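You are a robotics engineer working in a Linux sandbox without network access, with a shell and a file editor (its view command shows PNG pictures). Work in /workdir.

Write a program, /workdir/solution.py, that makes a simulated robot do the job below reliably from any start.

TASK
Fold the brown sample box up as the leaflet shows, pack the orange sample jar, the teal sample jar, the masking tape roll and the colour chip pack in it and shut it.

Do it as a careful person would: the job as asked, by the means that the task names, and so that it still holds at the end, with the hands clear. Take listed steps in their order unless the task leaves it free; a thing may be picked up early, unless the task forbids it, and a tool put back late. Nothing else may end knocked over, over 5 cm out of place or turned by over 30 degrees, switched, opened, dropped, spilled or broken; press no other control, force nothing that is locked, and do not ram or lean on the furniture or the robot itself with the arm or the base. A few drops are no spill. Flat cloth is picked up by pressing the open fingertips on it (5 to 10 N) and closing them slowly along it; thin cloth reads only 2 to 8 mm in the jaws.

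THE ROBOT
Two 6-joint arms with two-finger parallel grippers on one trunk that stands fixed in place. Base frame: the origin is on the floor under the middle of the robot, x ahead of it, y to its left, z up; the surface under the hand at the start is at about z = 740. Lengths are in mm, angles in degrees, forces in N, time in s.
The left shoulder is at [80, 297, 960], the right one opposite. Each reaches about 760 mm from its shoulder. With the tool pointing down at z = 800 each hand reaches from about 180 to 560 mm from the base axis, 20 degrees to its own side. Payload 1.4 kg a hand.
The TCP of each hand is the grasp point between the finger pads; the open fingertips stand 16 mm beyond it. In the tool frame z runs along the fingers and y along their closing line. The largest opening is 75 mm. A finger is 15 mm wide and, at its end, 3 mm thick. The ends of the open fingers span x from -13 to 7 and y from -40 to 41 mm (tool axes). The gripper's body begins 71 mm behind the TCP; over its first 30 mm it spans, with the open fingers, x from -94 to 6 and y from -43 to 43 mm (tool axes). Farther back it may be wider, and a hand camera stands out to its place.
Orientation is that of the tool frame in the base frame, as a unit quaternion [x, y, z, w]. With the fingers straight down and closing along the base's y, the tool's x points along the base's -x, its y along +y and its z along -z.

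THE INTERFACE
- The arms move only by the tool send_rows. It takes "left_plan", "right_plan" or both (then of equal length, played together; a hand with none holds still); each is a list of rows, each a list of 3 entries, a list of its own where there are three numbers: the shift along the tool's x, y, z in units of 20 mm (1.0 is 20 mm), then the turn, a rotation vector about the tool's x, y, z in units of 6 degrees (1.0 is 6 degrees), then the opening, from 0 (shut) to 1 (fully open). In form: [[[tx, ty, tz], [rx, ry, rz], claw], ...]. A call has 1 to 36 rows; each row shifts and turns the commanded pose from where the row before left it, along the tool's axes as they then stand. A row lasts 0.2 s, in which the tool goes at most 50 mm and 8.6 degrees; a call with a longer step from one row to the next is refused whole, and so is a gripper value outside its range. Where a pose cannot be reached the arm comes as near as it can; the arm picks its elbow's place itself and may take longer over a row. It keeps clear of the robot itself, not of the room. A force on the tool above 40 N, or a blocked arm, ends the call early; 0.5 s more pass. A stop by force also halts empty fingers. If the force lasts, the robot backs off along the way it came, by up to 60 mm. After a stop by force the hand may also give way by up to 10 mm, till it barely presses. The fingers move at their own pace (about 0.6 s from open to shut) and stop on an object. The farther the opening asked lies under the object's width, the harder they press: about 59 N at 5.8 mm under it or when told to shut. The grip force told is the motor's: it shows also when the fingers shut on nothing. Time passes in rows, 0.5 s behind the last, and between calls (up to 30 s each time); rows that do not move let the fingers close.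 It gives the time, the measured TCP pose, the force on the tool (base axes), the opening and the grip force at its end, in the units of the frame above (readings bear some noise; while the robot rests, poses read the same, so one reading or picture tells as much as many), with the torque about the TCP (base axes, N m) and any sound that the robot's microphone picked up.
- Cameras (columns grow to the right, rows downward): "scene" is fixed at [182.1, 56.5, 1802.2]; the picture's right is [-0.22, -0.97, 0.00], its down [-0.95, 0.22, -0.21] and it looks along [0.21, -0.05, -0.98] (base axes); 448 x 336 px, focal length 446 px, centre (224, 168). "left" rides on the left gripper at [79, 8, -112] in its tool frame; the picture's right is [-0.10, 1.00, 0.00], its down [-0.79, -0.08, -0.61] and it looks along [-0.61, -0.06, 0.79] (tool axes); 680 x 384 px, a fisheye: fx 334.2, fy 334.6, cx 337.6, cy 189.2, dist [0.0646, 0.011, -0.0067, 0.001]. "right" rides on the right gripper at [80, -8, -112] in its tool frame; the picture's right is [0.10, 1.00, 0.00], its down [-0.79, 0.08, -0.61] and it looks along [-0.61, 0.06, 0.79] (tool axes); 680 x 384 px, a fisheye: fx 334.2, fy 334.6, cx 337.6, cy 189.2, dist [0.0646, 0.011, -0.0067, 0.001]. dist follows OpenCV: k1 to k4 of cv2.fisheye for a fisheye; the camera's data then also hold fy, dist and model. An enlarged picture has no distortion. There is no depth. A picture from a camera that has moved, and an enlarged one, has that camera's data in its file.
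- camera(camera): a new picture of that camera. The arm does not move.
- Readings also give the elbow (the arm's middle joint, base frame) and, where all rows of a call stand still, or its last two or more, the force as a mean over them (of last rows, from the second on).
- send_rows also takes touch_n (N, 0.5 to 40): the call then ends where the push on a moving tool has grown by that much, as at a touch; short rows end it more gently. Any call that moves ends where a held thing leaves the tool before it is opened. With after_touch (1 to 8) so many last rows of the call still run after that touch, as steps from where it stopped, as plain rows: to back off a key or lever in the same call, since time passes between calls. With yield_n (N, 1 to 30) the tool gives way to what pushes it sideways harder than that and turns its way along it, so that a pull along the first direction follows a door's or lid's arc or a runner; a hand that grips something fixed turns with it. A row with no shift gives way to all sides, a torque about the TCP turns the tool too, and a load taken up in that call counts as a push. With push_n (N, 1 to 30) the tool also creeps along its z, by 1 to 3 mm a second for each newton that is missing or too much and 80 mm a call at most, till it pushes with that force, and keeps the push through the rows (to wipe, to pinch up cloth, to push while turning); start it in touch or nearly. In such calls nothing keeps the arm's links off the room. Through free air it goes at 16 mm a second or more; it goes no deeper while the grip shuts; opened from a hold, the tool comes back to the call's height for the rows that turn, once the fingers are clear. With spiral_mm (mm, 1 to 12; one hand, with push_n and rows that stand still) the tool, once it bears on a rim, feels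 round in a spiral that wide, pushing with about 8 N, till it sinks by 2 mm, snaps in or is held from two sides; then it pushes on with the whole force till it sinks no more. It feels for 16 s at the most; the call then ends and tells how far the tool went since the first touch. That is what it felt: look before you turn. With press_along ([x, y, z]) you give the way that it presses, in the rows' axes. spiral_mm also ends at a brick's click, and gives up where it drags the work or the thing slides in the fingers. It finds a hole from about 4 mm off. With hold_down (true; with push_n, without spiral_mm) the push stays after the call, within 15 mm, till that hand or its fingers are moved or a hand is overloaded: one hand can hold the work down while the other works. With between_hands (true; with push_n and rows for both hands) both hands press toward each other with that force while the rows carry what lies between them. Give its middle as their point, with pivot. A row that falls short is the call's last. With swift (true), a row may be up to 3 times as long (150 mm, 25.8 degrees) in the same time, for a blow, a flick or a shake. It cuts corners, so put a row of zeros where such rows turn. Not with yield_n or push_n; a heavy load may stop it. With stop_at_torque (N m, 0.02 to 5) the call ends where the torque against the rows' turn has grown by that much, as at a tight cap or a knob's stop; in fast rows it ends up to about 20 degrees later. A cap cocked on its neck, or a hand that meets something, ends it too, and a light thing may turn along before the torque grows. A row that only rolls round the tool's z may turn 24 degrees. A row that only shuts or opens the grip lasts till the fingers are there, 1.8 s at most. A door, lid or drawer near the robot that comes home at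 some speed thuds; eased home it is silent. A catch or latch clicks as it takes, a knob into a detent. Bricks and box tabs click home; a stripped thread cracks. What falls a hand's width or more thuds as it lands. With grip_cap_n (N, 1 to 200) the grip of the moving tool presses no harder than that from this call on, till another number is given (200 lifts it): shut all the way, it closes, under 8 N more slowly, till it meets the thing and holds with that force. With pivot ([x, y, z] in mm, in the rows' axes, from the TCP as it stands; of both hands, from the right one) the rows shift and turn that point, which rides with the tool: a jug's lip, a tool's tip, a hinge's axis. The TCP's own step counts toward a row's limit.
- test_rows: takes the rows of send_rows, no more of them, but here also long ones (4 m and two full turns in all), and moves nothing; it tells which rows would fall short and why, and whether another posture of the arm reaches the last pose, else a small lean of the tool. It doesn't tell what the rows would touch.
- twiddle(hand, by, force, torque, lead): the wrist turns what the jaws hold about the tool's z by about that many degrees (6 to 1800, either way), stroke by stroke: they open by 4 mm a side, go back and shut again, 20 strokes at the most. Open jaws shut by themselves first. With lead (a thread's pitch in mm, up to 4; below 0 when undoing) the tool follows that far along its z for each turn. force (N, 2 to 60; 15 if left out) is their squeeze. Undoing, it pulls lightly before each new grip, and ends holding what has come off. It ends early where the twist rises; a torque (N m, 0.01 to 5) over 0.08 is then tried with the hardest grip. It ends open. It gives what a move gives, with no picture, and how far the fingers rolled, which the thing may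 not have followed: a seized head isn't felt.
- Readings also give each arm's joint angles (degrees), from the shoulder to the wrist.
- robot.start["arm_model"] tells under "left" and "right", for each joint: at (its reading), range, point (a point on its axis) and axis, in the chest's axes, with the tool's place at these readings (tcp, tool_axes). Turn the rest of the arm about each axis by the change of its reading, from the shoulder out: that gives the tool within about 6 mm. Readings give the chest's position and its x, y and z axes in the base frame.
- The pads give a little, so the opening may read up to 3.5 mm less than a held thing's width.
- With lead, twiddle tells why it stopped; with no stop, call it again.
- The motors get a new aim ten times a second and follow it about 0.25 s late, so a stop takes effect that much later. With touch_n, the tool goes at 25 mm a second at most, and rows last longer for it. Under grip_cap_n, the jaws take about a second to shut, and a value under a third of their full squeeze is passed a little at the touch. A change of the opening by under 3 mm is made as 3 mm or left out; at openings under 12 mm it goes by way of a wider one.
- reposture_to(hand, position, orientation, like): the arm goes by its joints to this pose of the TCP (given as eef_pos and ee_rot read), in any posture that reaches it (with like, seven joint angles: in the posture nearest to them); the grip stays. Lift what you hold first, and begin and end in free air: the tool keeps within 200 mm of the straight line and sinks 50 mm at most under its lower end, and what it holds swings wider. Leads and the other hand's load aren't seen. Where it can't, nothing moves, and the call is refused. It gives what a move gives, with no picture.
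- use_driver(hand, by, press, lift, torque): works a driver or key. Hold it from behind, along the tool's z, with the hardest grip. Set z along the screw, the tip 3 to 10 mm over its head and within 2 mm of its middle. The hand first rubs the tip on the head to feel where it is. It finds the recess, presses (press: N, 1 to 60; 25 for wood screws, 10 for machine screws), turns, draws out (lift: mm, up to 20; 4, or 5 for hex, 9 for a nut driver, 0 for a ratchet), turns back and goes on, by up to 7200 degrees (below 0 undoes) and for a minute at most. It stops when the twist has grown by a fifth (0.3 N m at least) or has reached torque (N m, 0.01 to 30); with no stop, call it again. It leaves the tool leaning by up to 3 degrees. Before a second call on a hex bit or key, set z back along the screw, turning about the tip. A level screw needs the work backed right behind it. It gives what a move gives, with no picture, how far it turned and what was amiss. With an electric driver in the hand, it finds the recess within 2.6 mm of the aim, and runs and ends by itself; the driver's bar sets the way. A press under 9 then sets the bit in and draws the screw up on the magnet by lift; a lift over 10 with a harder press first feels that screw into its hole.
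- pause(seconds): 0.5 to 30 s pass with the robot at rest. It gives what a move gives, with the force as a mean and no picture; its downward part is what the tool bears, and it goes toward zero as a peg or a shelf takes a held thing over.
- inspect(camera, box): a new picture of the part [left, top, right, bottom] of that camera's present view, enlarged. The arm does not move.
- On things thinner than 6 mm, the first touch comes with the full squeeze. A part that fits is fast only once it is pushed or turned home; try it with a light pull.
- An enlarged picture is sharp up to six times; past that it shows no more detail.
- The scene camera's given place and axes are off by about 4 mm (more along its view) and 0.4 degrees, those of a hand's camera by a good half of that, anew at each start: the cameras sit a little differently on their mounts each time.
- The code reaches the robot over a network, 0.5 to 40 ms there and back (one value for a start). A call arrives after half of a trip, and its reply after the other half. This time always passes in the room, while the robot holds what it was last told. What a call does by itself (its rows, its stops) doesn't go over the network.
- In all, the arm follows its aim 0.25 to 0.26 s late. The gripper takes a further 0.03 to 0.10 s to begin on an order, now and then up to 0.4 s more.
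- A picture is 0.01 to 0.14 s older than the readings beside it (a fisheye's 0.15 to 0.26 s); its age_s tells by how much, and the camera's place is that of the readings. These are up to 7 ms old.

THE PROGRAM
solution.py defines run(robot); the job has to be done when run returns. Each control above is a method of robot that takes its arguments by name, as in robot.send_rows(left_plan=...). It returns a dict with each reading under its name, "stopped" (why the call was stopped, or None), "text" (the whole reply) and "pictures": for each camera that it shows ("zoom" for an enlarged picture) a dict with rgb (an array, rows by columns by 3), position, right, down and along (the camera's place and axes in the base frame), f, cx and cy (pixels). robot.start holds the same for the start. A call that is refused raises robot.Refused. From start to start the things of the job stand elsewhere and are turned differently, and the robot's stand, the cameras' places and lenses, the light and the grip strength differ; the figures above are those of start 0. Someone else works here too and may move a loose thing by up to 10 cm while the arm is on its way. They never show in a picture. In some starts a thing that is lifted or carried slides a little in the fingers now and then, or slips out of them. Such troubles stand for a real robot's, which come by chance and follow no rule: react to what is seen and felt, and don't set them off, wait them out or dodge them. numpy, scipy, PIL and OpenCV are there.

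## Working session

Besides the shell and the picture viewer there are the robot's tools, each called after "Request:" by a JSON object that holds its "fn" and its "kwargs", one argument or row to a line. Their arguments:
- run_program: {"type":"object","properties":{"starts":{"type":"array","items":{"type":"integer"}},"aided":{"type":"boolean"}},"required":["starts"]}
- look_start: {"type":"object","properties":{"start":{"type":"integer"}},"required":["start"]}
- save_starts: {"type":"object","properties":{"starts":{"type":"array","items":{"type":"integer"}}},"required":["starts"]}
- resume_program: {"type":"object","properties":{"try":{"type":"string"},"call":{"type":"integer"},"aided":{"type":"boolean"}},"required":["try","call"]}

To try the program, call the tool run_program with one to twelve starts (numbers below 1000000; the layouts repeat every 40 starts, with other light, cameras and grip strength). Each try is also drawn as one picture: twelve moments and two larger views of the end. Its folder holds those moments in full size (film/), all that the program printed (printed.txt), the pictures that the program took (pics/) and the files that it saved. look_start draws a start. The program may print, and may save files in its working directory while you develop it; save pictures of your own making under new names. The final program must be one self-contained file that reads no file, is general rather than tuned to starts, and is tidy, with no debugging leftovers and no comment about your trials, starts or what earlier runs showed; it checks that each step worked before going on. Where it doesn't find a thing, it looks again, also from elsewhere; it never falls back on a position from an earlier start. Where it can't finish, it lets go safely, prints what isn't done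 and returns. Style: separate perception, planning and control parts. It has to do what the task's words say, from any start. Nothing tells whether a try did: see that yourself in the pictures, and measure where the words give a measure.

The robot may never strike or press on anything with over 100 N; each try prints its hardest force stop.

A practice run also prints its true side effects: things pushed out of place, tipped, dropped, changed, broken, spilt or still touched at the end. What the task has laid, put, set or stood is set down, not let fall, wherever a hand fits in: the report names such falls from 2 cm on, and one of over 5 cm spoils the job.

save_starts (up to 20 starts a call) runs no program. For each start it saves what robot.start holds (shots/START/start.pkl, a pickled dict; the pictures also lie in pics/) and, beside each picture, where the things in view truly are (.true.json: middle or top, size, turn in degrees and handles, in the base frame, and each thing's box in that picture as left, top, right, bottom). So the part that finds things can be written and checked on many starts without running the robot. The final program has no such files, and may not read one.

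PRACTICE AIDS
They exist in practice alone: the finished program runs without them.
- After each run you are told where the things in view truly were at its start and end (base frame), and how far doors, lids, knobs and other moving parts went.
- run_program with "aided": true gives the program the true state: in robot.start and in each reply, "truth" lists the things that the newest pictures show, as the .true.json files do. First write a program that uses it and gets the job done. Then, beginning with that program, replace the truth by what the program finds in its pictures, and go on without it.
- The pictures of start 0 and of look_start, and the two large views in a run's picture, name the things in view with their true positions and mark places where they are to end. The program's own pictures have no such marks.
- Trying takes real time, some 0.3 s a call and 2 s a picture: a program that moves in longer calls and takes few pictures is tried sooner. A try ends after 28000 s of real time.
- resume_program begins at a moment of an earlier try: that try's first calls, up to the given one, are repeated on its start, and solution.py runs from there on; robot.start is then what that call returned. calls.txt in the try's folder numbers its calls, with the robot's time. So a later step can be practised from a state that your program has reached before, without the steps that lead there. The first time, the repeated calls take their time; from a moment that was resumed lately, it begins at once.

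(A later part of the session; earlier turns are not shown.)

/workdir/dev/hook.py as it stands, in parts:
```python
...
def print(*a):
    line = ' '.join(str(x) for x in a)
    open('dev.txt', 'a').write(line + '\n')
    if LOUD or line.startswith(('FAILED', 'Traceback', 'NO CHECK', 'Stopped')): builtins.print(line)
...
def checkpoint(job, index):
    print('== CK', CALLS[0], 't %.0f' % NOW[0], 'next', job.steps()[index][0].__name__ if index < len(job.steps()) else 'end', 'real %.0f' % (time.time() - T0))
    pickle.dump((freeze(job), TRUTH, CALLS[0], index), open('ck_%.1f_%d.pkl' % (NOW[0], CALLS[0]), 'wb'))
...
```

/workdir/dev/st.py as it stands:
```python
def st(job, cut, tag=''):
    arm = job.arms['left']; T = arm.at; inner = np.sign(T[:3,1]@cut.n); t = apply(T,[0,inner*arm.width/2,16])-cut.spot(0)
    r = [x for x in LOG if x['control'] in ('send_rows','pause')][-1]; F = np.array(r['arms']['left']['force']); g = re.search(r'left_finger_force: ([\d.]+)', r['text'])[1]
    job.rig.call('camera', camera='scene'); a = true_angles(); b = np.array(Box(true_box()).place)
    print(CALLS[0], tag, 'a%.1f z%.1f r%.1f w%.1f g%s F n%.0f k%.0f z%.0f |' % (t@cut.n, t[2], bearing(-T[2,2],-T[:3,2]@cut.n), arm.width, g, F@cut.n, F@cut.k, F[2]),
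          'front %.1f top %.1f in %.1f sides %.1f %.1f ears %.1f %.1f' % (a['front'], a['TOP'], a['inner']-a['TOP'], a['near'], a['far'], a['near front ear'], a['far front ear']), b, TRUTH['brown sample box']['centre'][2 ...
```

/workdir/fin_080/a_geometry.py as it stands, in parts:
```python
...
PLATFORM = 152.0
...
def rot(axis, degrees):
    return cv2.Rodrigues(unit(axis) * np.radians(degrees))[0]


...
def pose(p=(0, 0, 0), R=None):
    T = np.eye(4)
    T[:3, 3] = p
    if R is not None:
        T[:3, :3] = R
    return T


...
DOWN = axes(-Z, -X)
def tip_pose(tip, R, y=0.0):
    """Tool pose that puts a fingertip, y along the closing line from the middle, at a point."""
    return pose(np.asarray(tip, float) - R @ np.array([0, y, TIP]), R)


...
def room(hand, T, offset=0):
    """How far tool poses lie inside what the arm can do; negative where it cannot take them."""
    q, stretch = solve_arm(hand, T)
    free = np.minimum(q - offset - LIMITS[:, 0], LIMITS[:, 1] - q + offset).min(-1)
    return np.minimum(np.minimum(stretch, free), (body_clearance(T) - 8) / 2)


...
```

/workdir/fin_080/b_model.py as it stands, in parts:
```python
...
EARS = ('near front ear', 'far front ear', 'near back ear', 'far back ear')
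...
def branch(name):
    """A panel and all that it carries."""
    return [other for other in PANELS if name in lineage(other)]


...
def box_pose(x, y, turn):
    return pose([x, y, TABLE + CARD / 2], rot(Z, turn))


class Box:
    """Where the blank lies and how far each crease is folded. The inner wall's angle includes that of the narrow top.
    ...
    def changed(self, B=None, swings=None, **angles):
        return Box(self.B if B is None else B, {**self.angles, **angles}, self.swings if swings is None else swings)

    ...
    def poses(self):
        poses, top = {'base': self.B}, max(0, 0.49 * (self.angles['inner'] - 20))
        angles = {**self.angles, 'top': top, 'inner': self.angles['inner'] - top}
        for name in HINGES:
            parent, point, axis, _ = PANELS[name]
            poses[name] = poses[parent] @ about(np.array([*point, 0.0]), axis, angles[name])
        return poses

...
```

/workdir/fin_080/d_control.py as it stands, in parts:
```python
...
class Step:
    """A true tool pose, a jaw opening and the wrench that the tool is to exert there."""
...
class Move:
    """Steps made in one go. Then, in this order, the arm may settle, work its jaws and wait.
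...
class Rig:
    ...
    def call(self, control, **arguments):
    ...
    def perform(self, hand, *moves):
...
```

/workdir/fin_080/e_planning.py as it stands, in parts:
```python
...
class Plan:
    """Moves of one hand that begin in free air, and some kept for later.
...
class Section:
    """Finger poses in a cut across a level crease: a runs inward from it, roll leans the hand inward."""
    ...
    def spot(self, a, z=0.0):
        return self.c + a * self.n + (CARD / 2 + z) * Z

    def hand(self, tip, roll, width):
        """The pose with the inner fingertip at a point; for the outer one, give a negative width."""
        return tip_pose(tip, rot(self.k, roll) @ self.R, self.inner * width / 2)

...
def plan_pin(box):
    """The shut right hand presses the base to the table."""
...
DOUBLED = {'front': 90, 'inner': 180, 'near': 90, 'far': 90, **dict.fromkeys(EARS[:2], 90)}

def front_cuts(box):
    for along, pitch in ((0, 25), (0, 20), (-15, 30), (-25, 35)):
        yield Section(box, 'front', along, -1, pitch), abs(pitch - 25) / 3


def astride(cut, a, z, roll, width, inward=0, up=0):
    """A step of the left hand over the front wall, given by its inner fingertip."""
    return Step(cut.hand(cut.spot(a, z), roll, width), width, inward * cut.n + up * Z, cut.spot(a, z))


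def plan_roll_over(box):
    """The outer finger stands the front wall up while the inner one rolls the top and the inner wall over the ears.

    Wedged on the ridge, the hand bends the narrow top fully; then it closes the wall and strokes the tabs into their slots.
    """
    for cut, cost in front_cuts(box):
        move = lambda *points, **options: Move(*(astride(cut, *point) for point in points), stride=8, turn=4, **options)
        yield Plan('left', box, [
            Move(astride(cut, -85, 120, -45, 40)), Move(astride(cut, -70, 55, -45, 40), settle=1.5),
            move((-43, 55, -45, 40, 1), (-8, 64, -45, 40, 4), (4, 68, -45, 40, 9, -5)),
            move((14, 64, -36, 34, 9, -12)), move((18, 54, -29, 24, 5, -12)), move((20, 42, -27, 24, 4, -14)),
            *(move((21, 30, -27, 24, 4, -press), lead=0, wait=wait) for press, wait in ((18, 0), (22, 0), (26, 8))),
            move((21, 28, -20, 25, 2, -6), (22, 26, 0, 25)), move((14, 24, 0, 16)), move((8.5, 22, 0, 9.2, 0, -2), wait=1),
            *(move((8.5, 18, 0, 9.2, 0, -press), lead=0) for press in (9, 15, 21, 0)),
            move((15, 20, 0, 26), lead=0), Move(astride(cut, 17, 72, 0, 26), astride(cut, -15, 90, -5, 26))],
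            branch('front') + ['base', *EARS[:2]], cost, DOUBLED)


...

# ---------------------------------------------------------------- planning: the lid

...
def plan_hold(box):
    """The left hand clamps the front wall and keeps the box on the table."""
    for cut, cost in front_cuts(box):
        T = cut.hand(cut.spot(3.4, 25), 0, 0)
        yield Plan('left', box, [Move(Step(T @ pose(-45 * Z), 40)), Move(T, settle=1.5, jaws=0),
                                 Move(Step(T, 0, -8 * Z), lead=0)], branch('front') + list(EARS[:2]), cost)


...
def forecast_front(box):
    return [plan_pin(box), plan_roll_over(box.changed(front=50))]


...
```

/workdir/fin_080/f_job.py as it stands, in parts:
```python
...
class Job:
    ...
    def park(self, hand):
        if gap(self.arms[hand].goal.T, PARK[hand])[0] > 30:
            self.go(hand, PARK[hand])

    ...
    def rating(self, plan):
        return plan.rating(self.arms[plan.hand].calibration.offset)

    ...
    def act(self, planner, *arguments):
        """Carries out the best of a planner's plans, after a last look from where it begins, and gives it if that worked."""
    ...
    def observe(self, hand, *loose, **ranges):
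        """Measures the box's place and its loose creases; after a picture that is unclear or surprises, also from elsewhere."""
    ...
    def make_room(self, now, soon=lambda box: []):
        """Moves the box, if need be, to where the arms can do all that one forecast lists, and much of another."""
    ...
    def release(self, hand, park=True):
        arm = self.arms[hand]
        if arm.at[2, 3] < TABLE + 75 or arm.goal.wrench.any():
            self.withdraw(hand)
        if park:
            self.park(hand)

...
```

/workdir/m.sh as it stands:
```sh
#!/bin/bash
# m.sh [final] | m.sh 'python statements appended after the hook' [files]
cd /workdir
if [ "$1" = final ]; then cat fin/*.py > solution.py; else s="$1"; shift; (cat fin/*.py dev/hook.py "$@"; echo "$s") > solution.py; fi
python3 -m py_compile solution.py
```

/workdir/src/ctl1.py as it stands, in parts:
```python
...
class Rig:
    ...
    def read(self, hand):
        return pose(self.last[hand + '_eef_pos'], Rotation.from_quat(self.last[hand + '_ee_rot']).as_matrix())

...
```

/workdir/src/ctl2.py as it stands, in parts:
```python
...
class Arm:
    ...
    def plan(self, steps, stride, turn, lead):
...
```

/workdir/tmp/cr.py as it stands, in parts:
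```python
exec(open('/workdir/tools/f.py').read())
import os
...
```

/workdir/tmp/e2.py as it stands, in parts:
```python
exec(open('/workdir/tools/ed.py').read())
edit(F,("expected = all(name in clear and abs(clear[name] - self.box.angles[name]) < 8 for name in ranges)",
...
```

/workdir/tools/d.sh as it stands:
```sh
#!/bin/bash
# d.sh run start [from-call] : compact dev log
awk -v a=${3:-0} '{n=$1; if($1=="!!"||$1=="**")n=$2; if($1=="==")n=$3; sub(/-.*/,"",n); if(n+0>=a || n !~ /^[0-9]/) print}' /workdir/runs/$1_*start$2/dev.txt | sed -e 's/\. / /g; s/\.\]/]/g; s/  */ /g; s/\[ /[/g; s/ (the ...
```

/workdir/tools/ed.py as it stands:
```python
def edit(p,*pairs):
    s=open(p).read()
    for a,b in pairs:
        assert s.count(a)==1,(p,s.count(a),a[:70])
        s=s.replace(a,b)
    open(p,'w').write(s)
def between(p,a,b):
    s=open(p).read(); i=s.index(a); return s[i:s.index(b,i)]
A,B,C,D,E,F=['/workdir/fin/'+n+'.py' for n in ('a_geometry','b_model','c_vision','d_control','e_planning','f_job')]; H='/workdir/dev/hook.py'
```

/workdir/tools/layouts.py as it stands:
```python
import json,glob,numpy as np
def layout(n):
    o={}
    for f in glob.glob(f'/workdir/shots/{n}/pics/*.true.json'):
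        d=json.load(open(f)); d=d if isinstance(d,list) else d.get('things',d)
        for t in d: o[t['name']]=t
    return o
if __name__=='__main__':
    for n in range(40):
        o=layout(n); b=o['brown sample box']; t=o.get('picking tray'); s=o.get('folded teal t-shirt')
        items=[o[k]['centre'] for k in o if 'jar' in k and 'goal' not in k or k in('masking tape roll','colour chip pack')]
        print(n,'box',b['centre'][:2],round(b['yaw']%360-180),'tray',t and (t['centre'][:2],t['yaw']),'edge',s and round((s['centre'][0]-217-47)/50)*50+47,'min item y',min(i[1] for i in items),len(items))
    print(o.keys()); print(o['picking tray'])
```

```bash
cd /workdir && sed -n 76,192p fin/a_geometry.py; grep -rh "would meet" runs/0[1-6]*/printed.txt | cut -c1-200 | sort | uniq -c | sort -rn | head -8
```

```text
def apply(T, points):
    return np.asarray(points, float) @ T[:3, :3].T + T[:3, 3]


def moved(points, shifts):
    """The same points under each of several poses."""
    return points @ shifts[:, :3, :3].swapaxes(1, 2) + shifts[:, None, :3, 3]


def about(point, axis, degrees):
    R = rot(axis, degrees)
    return pose(point - R @ point, R)


def axes(z, x):
    """Tool orientation whose fingers point along z and whose camera side faces x."""
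    z = unit(z)
    x = unit(np.asarray(x, float) - np.dot(x, z) * z)
    return np.column_stack([x, np.cross(z, x), z])


DOWN = axes(-Z, -X)


def tip_pose(tip, R, y=0.0):
    """Tool pose that puts a fingertip, y along the closing line from the middle, at a point."""
    return pose(np.asarray(tip, float) - R @ np.array([0, y, TIP]), R)


def blend(A, B, s):
    R = A[:3, :3] @ cv2.Rodrigues(np.radians(s * rotvec(A[:3, :3].T @ B[:3, :3])))[0]
    return pose((1 - s) * A[:3, 3] + s * B[:3, 3], R)


def gap(A, B):
    return np.linalg.norm(A[:3, 3] - B[:3, 3]), np.linalg.norm(rotvec(A[:3, :3].T @ B[:3, :3]))


def solve_arm(hand, T):
    """Elbow-up joint angles for tool poses, and the length by which the arm could still stretch."""
    s = SIDE[hand]
    x, y, z, p = (np.moveaxis(T[..., :3, column], -1, 0) for column in range(4))
    w = p - 166.3 * z - 44 * x
    ahead, aside, up = w[0] - 60, w[1] - 300 * s, w[2] - 960
    yaw = np.arctan2(aside, ahead)
    radial = lambda v: np.cos(yaw) * v[0] + np.sin(yaw) * v[1]
    pitch = np.arctan2(radial(z), z[2]) % (2 * np.pi)
    swing = np.arccos(np.clip(s * (np.sin(yaw) * z[0] - np.cos(yaw) * z[1]), -1, 1))
    square = lambda v: np.cos(pitch) * radial(v) - np.sin(pitch) * v[2]
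    roll = s * np.arctan2(square(y), square(x))
    r, h = np.hypot(ahead, aside) - 20 - 74 * np.sin(pitch), up - 74 * np.cos(pitch)
    a, b, crank = 264.0, np.hypot(60, 245), np.arctan2(60, 245)
    d = np.hypot(r, h)
    bend = np.arccos(np.clip((d * d - a * a - b * b) / (2 * a * b), -1, 1))
    shoulder = np.arctan2(r, h) - np.arctan2(b * np.sin(bend), a + b * np.cos(bend))
    elbow = bend + crank
    return np.degrees(np.stack([-s * yaw, shoulder, elbow, pitch - shoulder - elbow, swing, roll], -1)), a + b - d


def joints(hand, T):
    return solve_arm(hand, T)[0]


def linkage(hand, q):
    """Tool pose for six joint angles, with a point on each joint's axis and that axis."""
    s = SIDE[hand]
    rest = np.array([[60, 300 * s, 960], [80, 300 * s, 960], [80, 300 * s, 1224], [20, 300 * s, 1469],
                     [20, 300 * s, 1543], [20, 300 * s, 1543]], float)
    T, points, directions = np.eye(4), [], []
    for point, axis, angle in zip(rest, (-s * Z, Y, Y, Y, -s * X, Y), q):
        points.append(apply(T, point))
        directions.append(T[:3, :3] @ axis)
        T = T @ about(point, axis, angle)
    return T @ pose([64, 133.7 * s, 1543], axes(-s * Y, X)), np.array(points), np.array(directions)


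def chain(hand, q):
    return linkage(hand, q)[0]


def joint_torques(hand, q, wrench):
    """Torques (N m) with which the tool exerts a force (N) and a moment about the TCP (N mm)."""
    T, points, directions = linkage(hand, q)
    return ((np.cross(T[:3, 3] - points, wrench[:3]) + wrench[3:]) * directions).sum(1) / 1000


def body_clearance(T):
    """Distance of the hand from the platform and the columns that carry the arms."""
    balls = T[..., :3, :] @ np.array([[-15, 0, -13, 1], [87, 0, -121, 1], [-41, 0, -68, 1], [-44, 0, -166, 1.0]]).T
    x, y, z = np.moveaxis(balls, -2, 0)
    platform = np.hypot(np.maximum(x - PLATFORM, 0), np.maximum(z - 847, 0))[..., :3] - [53, 27, 79]
    column = np.hypot(x - 84, abs(y) - 300)[..., 1::2] - [80, 61]
    return np.minimum(platform.min(-1), column.min(-1))


def room(hand, T, offset=0):
    """How far tool poses lie inside what the arm can do; negative where it cannot take them."""
    q, stretch = solve_arm(hand, T)
    free = np.minimum(q - offset - LIMITS[:, 0], LIMITS[:, 1] - q + offset).min(-1)
    return np.minimum(np.minimum(stretch, free), (body_clearance(T) - 8) / 2)


def hand_shape():
    """Points on one finger, with y from its pad, and on the hand's body and camera."""
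    finger = [(x, y, TIP - s) for s in range(8, 81, 8) for y in (0, min(3 + 0.3 * s, 24))
              for x in np.linspace(np.interp(s, (0, 20, 40, 54, 64, 70), (-6, -23, -40, -58, -78, -98)), 7, 3 + s // 10)]
    block = lambda *spans: list(itertools.product(*(np.linspace(a, b, int((b - a) / 18) + 2) for a, b in spans)))
    body = block((-96, 6), (-43, 43), (-88, -66)) + block((-73, -15), (-29, 29), (-200, -100))
    return np.array(finger), np.array(body + block((72, 100), (-20, 20), (-138, -107)))


FINGER, BODY = hand_shape()


def hand_points(T, width):
    finger = FINGER + [0, width / 2, 0]
    return apply(T, np.r_[finger, finger * [1, -1, 1], BODY])
      1 [('every row is in reach', 1892), ("right hand would fall short: row  (row : the arm would meet the robot's body; short by  mm and  degrees; no clear posture reaches the last pose from h", 372), ("lef
      1   91 right hand would fall short: row 4 (row 4: the arm would meet the other arm; short by 5.0 mm and 8.0 degrees; another posture of the arm reaches the last pose)
      1   -91 left hand would fall short: row 1, 2 (row 1: the arm would meet the other arm; short by 131.0 mm and 25.0 degrees; no clear posture reaches the last pose from here; it does with the tool turned 
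      1    !! 636 right hand out of reach, approached as far as the arm can: row 1 (row 1: the arm would meet the robot's body; short by 3.0 mm and 2.0 degrees)
      1    !! 635 right hand out of reach, approached as far as the arm can: row 4 (row 4: the arm would meet the robot's body; short by 12.0 mm and 2.0 degrees)
      1    !! 614 right hand out of reach, approached as far as the arm can: row 1 (row 1: the arm would meet the robot's body; short by 3.0 mm and 1.0 degrees)
      1    !! 613 right hand out of reach, approached as far as the arm can: row 2 (row 2: the arm would meet the robot's body; short by 5.0 mm and 1.0 degrees)
      1    !! 594 right hand out of reach, approached as far as the arm can: row 1 (row 1: the arm would meet the robot's body; short by 4.0 mm and 1.0 degrees)
```

```bash
cd /workdir && python3 - <<'EOF'
exec(open('tools/ed.py').read())
edit(A, (between(A, "def body_clearance(T):", "def room(hand"), '''BALLS = np.array([[-15, 0, -13, 1], [87, 0, -121, 1], [-41, 0, -68, 1], [-44, 0, -166, 1.0]])
RADII = np.array([53, 27, 79, 36])


def body_clearance(T):
    """Distance of the hand, as balls round its fingers, camera, body and wrist, from the platform and the arms' columns."""
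    x, y, z = np.moveaxis(T[..., :3, :] @ BALLS.T, -2, 0)
    platform = np.hypot(np.maximum(x - PLATFORM, 0), np.maximum(z - 847, 0)) - RADII
    column = np.hypot(x - 84, abs(y) - 300) - RADII - 25
    return np.minimum(platform[..., :3].min(-1), column[..., 1::2].min(-1))


def hands_apart(A, B):
    return (np.linalg.norm((BALLS @ A.T)[:, None] - BALLS @ B.T, axis=-1) - RADII - RADII[:, None]).min()


'''))
edit(E, (between(E, "def front_cuts(box):", "# ---------------------------------------------------------------- planning: the lid"), '''def astride(box, pitch, a, z, roll, width, inward=0, down=0):
    """A step of the left hand over the near end of the front wall, given by its inner fingertip."""
    cut = Section(box, 'front', -55, -1, pitch)
    return Step(cut.hand(cut.spot(a, z), roll, width), width, inward * cut.n - down * Z, cut.spot(a, z))


def plan_roll_over(box):
    """The outer finger stands the front wall up while the inner one rolls its top and the inner wall over the ears.

    The hand ends holding the doubled wall lightly. Its later moves shift the tabs across their slots.
    """
    for pitch in (25, 20, 30, 35):
        at = functools.partial(astride, box, pitch)
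        squeeze = lambda width: [Move(at(11.5, 22, 0, 13, 0, 3), lead=0), Move(at(8, 22, 0, width, 0, 5), lead=0, wait=1)]
        yield Plan('left', box, [
            Move(at(-90, 120, -45, 56)), Move(at(-75, 68, -45, 56), settle=2),
            Move(at(-45, 68, -45, 56, 1), at(-5, 72, -45, 56, 2), at(35, 72, -45, 56, 3), stride=10),
            Move(at(34, 53, -30, 42, 3, 2), at(27, 40, -15, 30, 2, 2), at(20, 28, 0, 22, 1, 1), stride=8, turn=4),
            *squeeze(9.2)], branch('front') + ['base', 'near', *EARS[:2]], abs(pitch - 25) / 3, DOUBLED,
            later=squeeze(8.7) + squeeze(9.6) + squeeze(8))


def plan_lock(box):
    """Beside the left hand, the shut right hand presses on the far end of the doubled wall's ridge."""
    ridge, left = box.at(76, 81, 56), astride(box, 20, 8, 22, 0, 9).T
    for yaw, roll, pitch in itertools.product((-135, -110, -90, 90, 110, 135), (0, 12, 24), (0, 10)):
        T = tip_pose(ridge, box.B[:3, :3] @ rot(X, roll) @ rot(Y, -pitch) @ rot(Z, yaw) @ DOWN)
        crowding = max(0, 20 - min(hands_apart(P, left) for P in (T, pose(45 * Z) @ T, pose(-70 * Z) @ T)))
        press = lambda force: Move(Step(T, 0, -force * Z, ridge), lead=0)
        yield Plan('right', box, [Move(Step(pose(45 * Z) @ T, 0)), Move(pose(4 * Z) @ T, settle=1), *map(press, (14, 22, 28))],
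                   branch('front') + ['far', *EARS[:2]], crowding + abs(abs(yaw) - 90) / 15 + roll / 12 + pitch / 5, later=[press(34)])


'''),
("    for cut, cost in front_cuts(box):\n        T = cut.hand(cut.spot(3.4, 25), 0, 0)\n", "    for along, pitch in ((0, 25), (0, 20), (-15, 30), (-25, 35)):\n        cut = Section(box, 'front', along, -1, pitch)\n        T = cut.hand(cut.spot(3.4, 25), 0, 0)\n"),
("branch('front') + list(EARS[:2]), cost)", "branch('front') + list(EARS[:2]), abs(pitch - 25) / 3)"),
("    return [plan_pin(box), plan_roll_over(box.changed(front=50))]", "    return [plan_pin(box), plan_roll_over(box.changed(front=50)), plan_lock(box.changed(**DOUBLED))]"))
EOF
cat > tmp/lk.py <<'EOF'
exec(open('/workdir/tools/f.py').read())
up={'near':88,'far':88,**{e:87 for e in EARS}}
for pl in [(410,-160,5),(420,-170,20),(380,-150,0),(450,-200,10),(400,-230,0),(450,-120,-15)]:
    box=Box(box_pose(*pl),up)
    P=sorted(plan_lock(box.changed(**DOUBLED)),key=lambda p:-p.rating(0)); left=astride(box,20,8,22,0,9).T
    o=''
    for p in P[:3]:
        R=box.B[:3,:3].T@p.poses[-1][:3,:3]; o+=' | r%.0f c%.0f sf%.0f ap%.0f x%s z%s'%(p.rating(0),p.cost,p.shortfall,hands_apart(p.poses[-1],left),R[:,0],R[:,2])
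    q=max(plan_roll_over(box.changed(front=50,inner=20)),key=lambda p:p.rating(0))
    print(pl,'roll %.0f c%.0f sf%.0f'%(q.rating(0),q.cost,q.shortfall),'pin %.0f'%hands_apart(next(plan_pin(box)).poses[-1],left),o)
EOF
python3 tmp/lk.py
```

```text
(410, -160, 5) roll 8 c2 sf0 pin 14  | r-26 c38 sf0 ap-16 x[-0.   0.9  0.4] z[ 0.   0.4 -0.9] | r-31 c43 sf0 ap-22 x[-0.   1.   0.2] z[-0.   0.2 -1. ] | r-37 c49 sf0 ap-29 x[-0. -1.  0.] z[ 0.  0. -1.]
(420, -170, 20) roll -49 c2 sf0 pin 14  | r-26 c38 sf0 ap-16 x[-0.   0.9  0.4] z[-0.   0.4 -0.9] | r-31 c43 sf0 ap-22 x[-0.   1.   0.2] z[-0.   0.2 -1. ] | r-35 c47 sf0 ap-27 x[-0.  1.  0.] z[ 0.  0. -1.]
(380, -150, 0) roll 3 c2 sf0 pin 14  | r-28 c38 sf0 ap-16 x[-0.   0.9  0.4] z[ 0.   0.4 -0.9] | r-36 c43 sf0 ap-22 x[-0.   1.   0.2] z[ 0.   0.2 -1. ] | r-37 c49 sf0 ap-29 x[-0. -1.  0.] z[ 0.  0. -1.]
(450, -200, 10) roll 12 c0 sf0 pin 14  | r-26 c38 sf0 ap-16 x[-0.   0.9  0.4] z[-0.   0.4 -0.9] | r-31 c43 sf0 ap-22 x[-0.   1.   0.2] z[ 0.   0.2 -1. ] | r-35 c47 sf0 ap-27 x[-0.  1.  0.] z[ 0.  0. -1.]
(400, -230, 0) roll 11 c0 sf0 pin 14  | r-26 c38 sf0 ap-16 x[-0.   0.9  0.4] z[ 0.   0.4 -0.9] | r-31 c43 sf0 ap-22 x[-0.   1.   0.2] z[ 0.   0.2 -1. ] | r-35 c47 sf0 ap-27 x[-0.  1.  0.] z[ 0.  0. -1.]
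(450, -120, -15) roll 12 c0 sf0 pin 14  | r-42 c54 sf0 ap-32 x[-0.  -0.9 -0.4] z[ 0.   0.4 -0.9] | r-57 c69 sf0 ap-46 x[-0.  -1.  -0.2] z[ 0.2  0.2 -1. ] | r-57 c69 sf0 ap-46 x[ 0.3 -0.9 -0.4] z[ 0.   0.4 -0.9]
```

```bash
cd /workdir && python3 - <<'EOF'
exec(open('tools/ed.py').read())
edit(E, ("cut = Section(box, 'front', -55, -1, pitch)", "cut = Section(box, 'front', -57, -1, pitch)"), ("for pitch in (25, 20, 30, 35):", "for pitch in (33, 28):"), ("abs(pitch - 25) / 3, DOUBLED,", "33 - pitch, DOUBLED,"))
EOF
W=150 tools/d.sh 067 2 320 | head -20; cat > dev/x.py <<'EOF'
def EXTRA(job):
    job.observe('right', *EARS[:2], front=(0, 68), inner=(0, 136))
    job.make_room(lambda box: [plan_pin(box), plan_roll_over(box)])
    job.park('right'); job.observe('left'); job.park('left'); job.act(plan_pin)
    def carry_out(plan):
        cut = Section(plan.box, 'front', -57, -1, 20); job.cutbox = plan.box
        for i, m in enumerate(plan.moves):
            if i in (2, 3):
                for s in m.steps: job.rig.perform('left', Move(s, stride=m.stride, turn=m.turn)); st(job, cut, i)
            else: job.rig.perform('left', m); st(job, cut, i)
        job.box = job.box.changed(**plan.outcome); return plan
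    job.carry_out = carry_out
    job.act(plan_roll_over); del job.carry_out
    job.release('right', park=False); st(job, Section(job.cutbox, 'front', -57, -1, 20), 'free')
    job.rig.call('pause', seconds=0.5); checkpoint(job, 3)
EOF
./m.sh "STOP='none'" dev/st.py dev/x.py; ls runs/067_start2/ck*
```

```text
table edge 300.0 right -535.0 tray [468.8 207.7] [201.1 176.8] [473.0, 209.0, 747.0]
327 see 0.90 [416 -172 18] err [-1 -6.2 -0.1] fbe 87/87(0.4) far 89/88(0.8) ffe 86/86(0.5) sh 0.83
== CK 328 t 698 next raise_front real 844
328-337 pin room 34 cost 0 al 0.91/179 [-1.9 3.1 -0.5 0.6] 
340 see 0.87 [411 -167 18] err [-6.3 -1.2 0.5] 
340-352 raise_front room 16 cost 0 al 0.46/98 [1.1 2.9 -0.9 0.6] 
355 see 0.91 [411 -170 18] err [-4.9 -4.4 0.4] front 51/51(0.5) inner 18/20(1.2) nfe 85/86(0.9) ffe 83/86(0.6) sh 0.82
== CK 356 t 750 next lock_front real 917
 !! 372 row 1 (left): heldleft
356-377 roll_over room 11 cost 0 al 0.60/109 [3.4 5.7 1.3 0.1] 
FAILED in lock_front the box could not be made out
 !! 380 left REACH: row 4 (row 4: the arm would meet the other arm; short by 10.0 mm and 0.0 degrees)
 !! 383 left REACH: row 1 (row 1: the arm would meet the other arm; short by 25.0 mm and 1.0 degrees)
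 !! 386 left REACH: row 1 (row 1: the arm would meet the other arm; short by 25.0 mm and 1.0 degrees)
runs/067_start2/ck_190.8_89.pkl
runs/067_start2/ck_451.7_209.pkl
runs/067_start2/ck_698.2_328.pkl
runs/067_start2/ck_750.2_356.pkl
```

```bash
cd /workdir && wc -l fin/*.py && cat dev/x.py && cat dev/st.py && cat m.sh
```

```text
  199 fin/a_geometry.py
  165 fin/b_model.py
  477 fin/c_vision.py
  214 fin/d_control.py
  569 fin/e_planning.py
  440 fin/f_job.py
 2064 total
def EXTRA(job):
    job.observe('right', *EARS[:2], front=(0, 68), inner=(0, 136))
    job.make_room(lambda box: [plan_pin(box), plan_roll_over(box)])
    job.park('right'); job.observe('left'); job.park('left'); job.act(plan_pin)
    def carry_out(plan):
        cut = Section(plan.box, 'front', -57, -1, 20); job.cutbox = plan.box
        for i, m in enumerate(plan.moves):
            if i in (2, 3):
                for s in m.steps: job.rig.perform('left', Move(s, stride=m.stride, turn=m.turn)); st(job, cut, i)
            else: job.rig.perform('left', m); st(job, cut, i)
        job.box = job.box.changed(**plan.outcome); return plan
    job.carry_out = carry_out
    job.act(plan_roll_over); del job.carry_out
    job.release('right', park=False); st(job, Section(job.cutbox, 'front', -57, -1, 20), 'free')
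    job.rig.call('pause', seconds=0.5); checkpoint(job, 3)
def st(job, cut, tag=''):
    arm = job.arms['left']; T = arm.at; inner = np.sign(T[:3,1]@cut.n); t = apply(T,[0,inner*arm.width/2,16])-cut.spot(0)
    r = [x for x in LOG if x['control'] in ('send_rows','pause')][-1]; F = np.array(r['arms']['left']['force']); g = re.search(r'left_finger_force: ([\d.]+)', r['text'])[1]
    job.rig.call('camera', camera='scene'); a = true_angles(); b = np.array(Box(true_box()).place)
    print(CALLS[0], tag, 'a%.1f z%.1f r%.1f w%.1f g%s F n%.0f k%.0f z%.0f |' % (t@cut.n, t[2], bearing(-T[2,2],-T[:3,2]@cut.n), arm.width, g, F@cut.n, F@cut.k, F[2]),
          'front %.1f top %.1f in %.1f sides %.1f %.1f ears %.1f %.1f' % (a['front'], a['TOP'], a['inner']-a['TOP'], a['near'], a['far'], a['near front ear'], a['far front ear']), b, TRUTH['brown sample box']['centre'][2])
#!/bin/bash
# m.sh [final] | m.sh 'python statements appended after the hook' [files]
cd /workdir
if [ "$1" = final ]; then cat fin/*.py > solution.py; else s="$1"; shift; (cat fin/*.py dev/hook.py "$@"; echo "$s") > solution.py; fi
python3 -m py_compile solution.py
```

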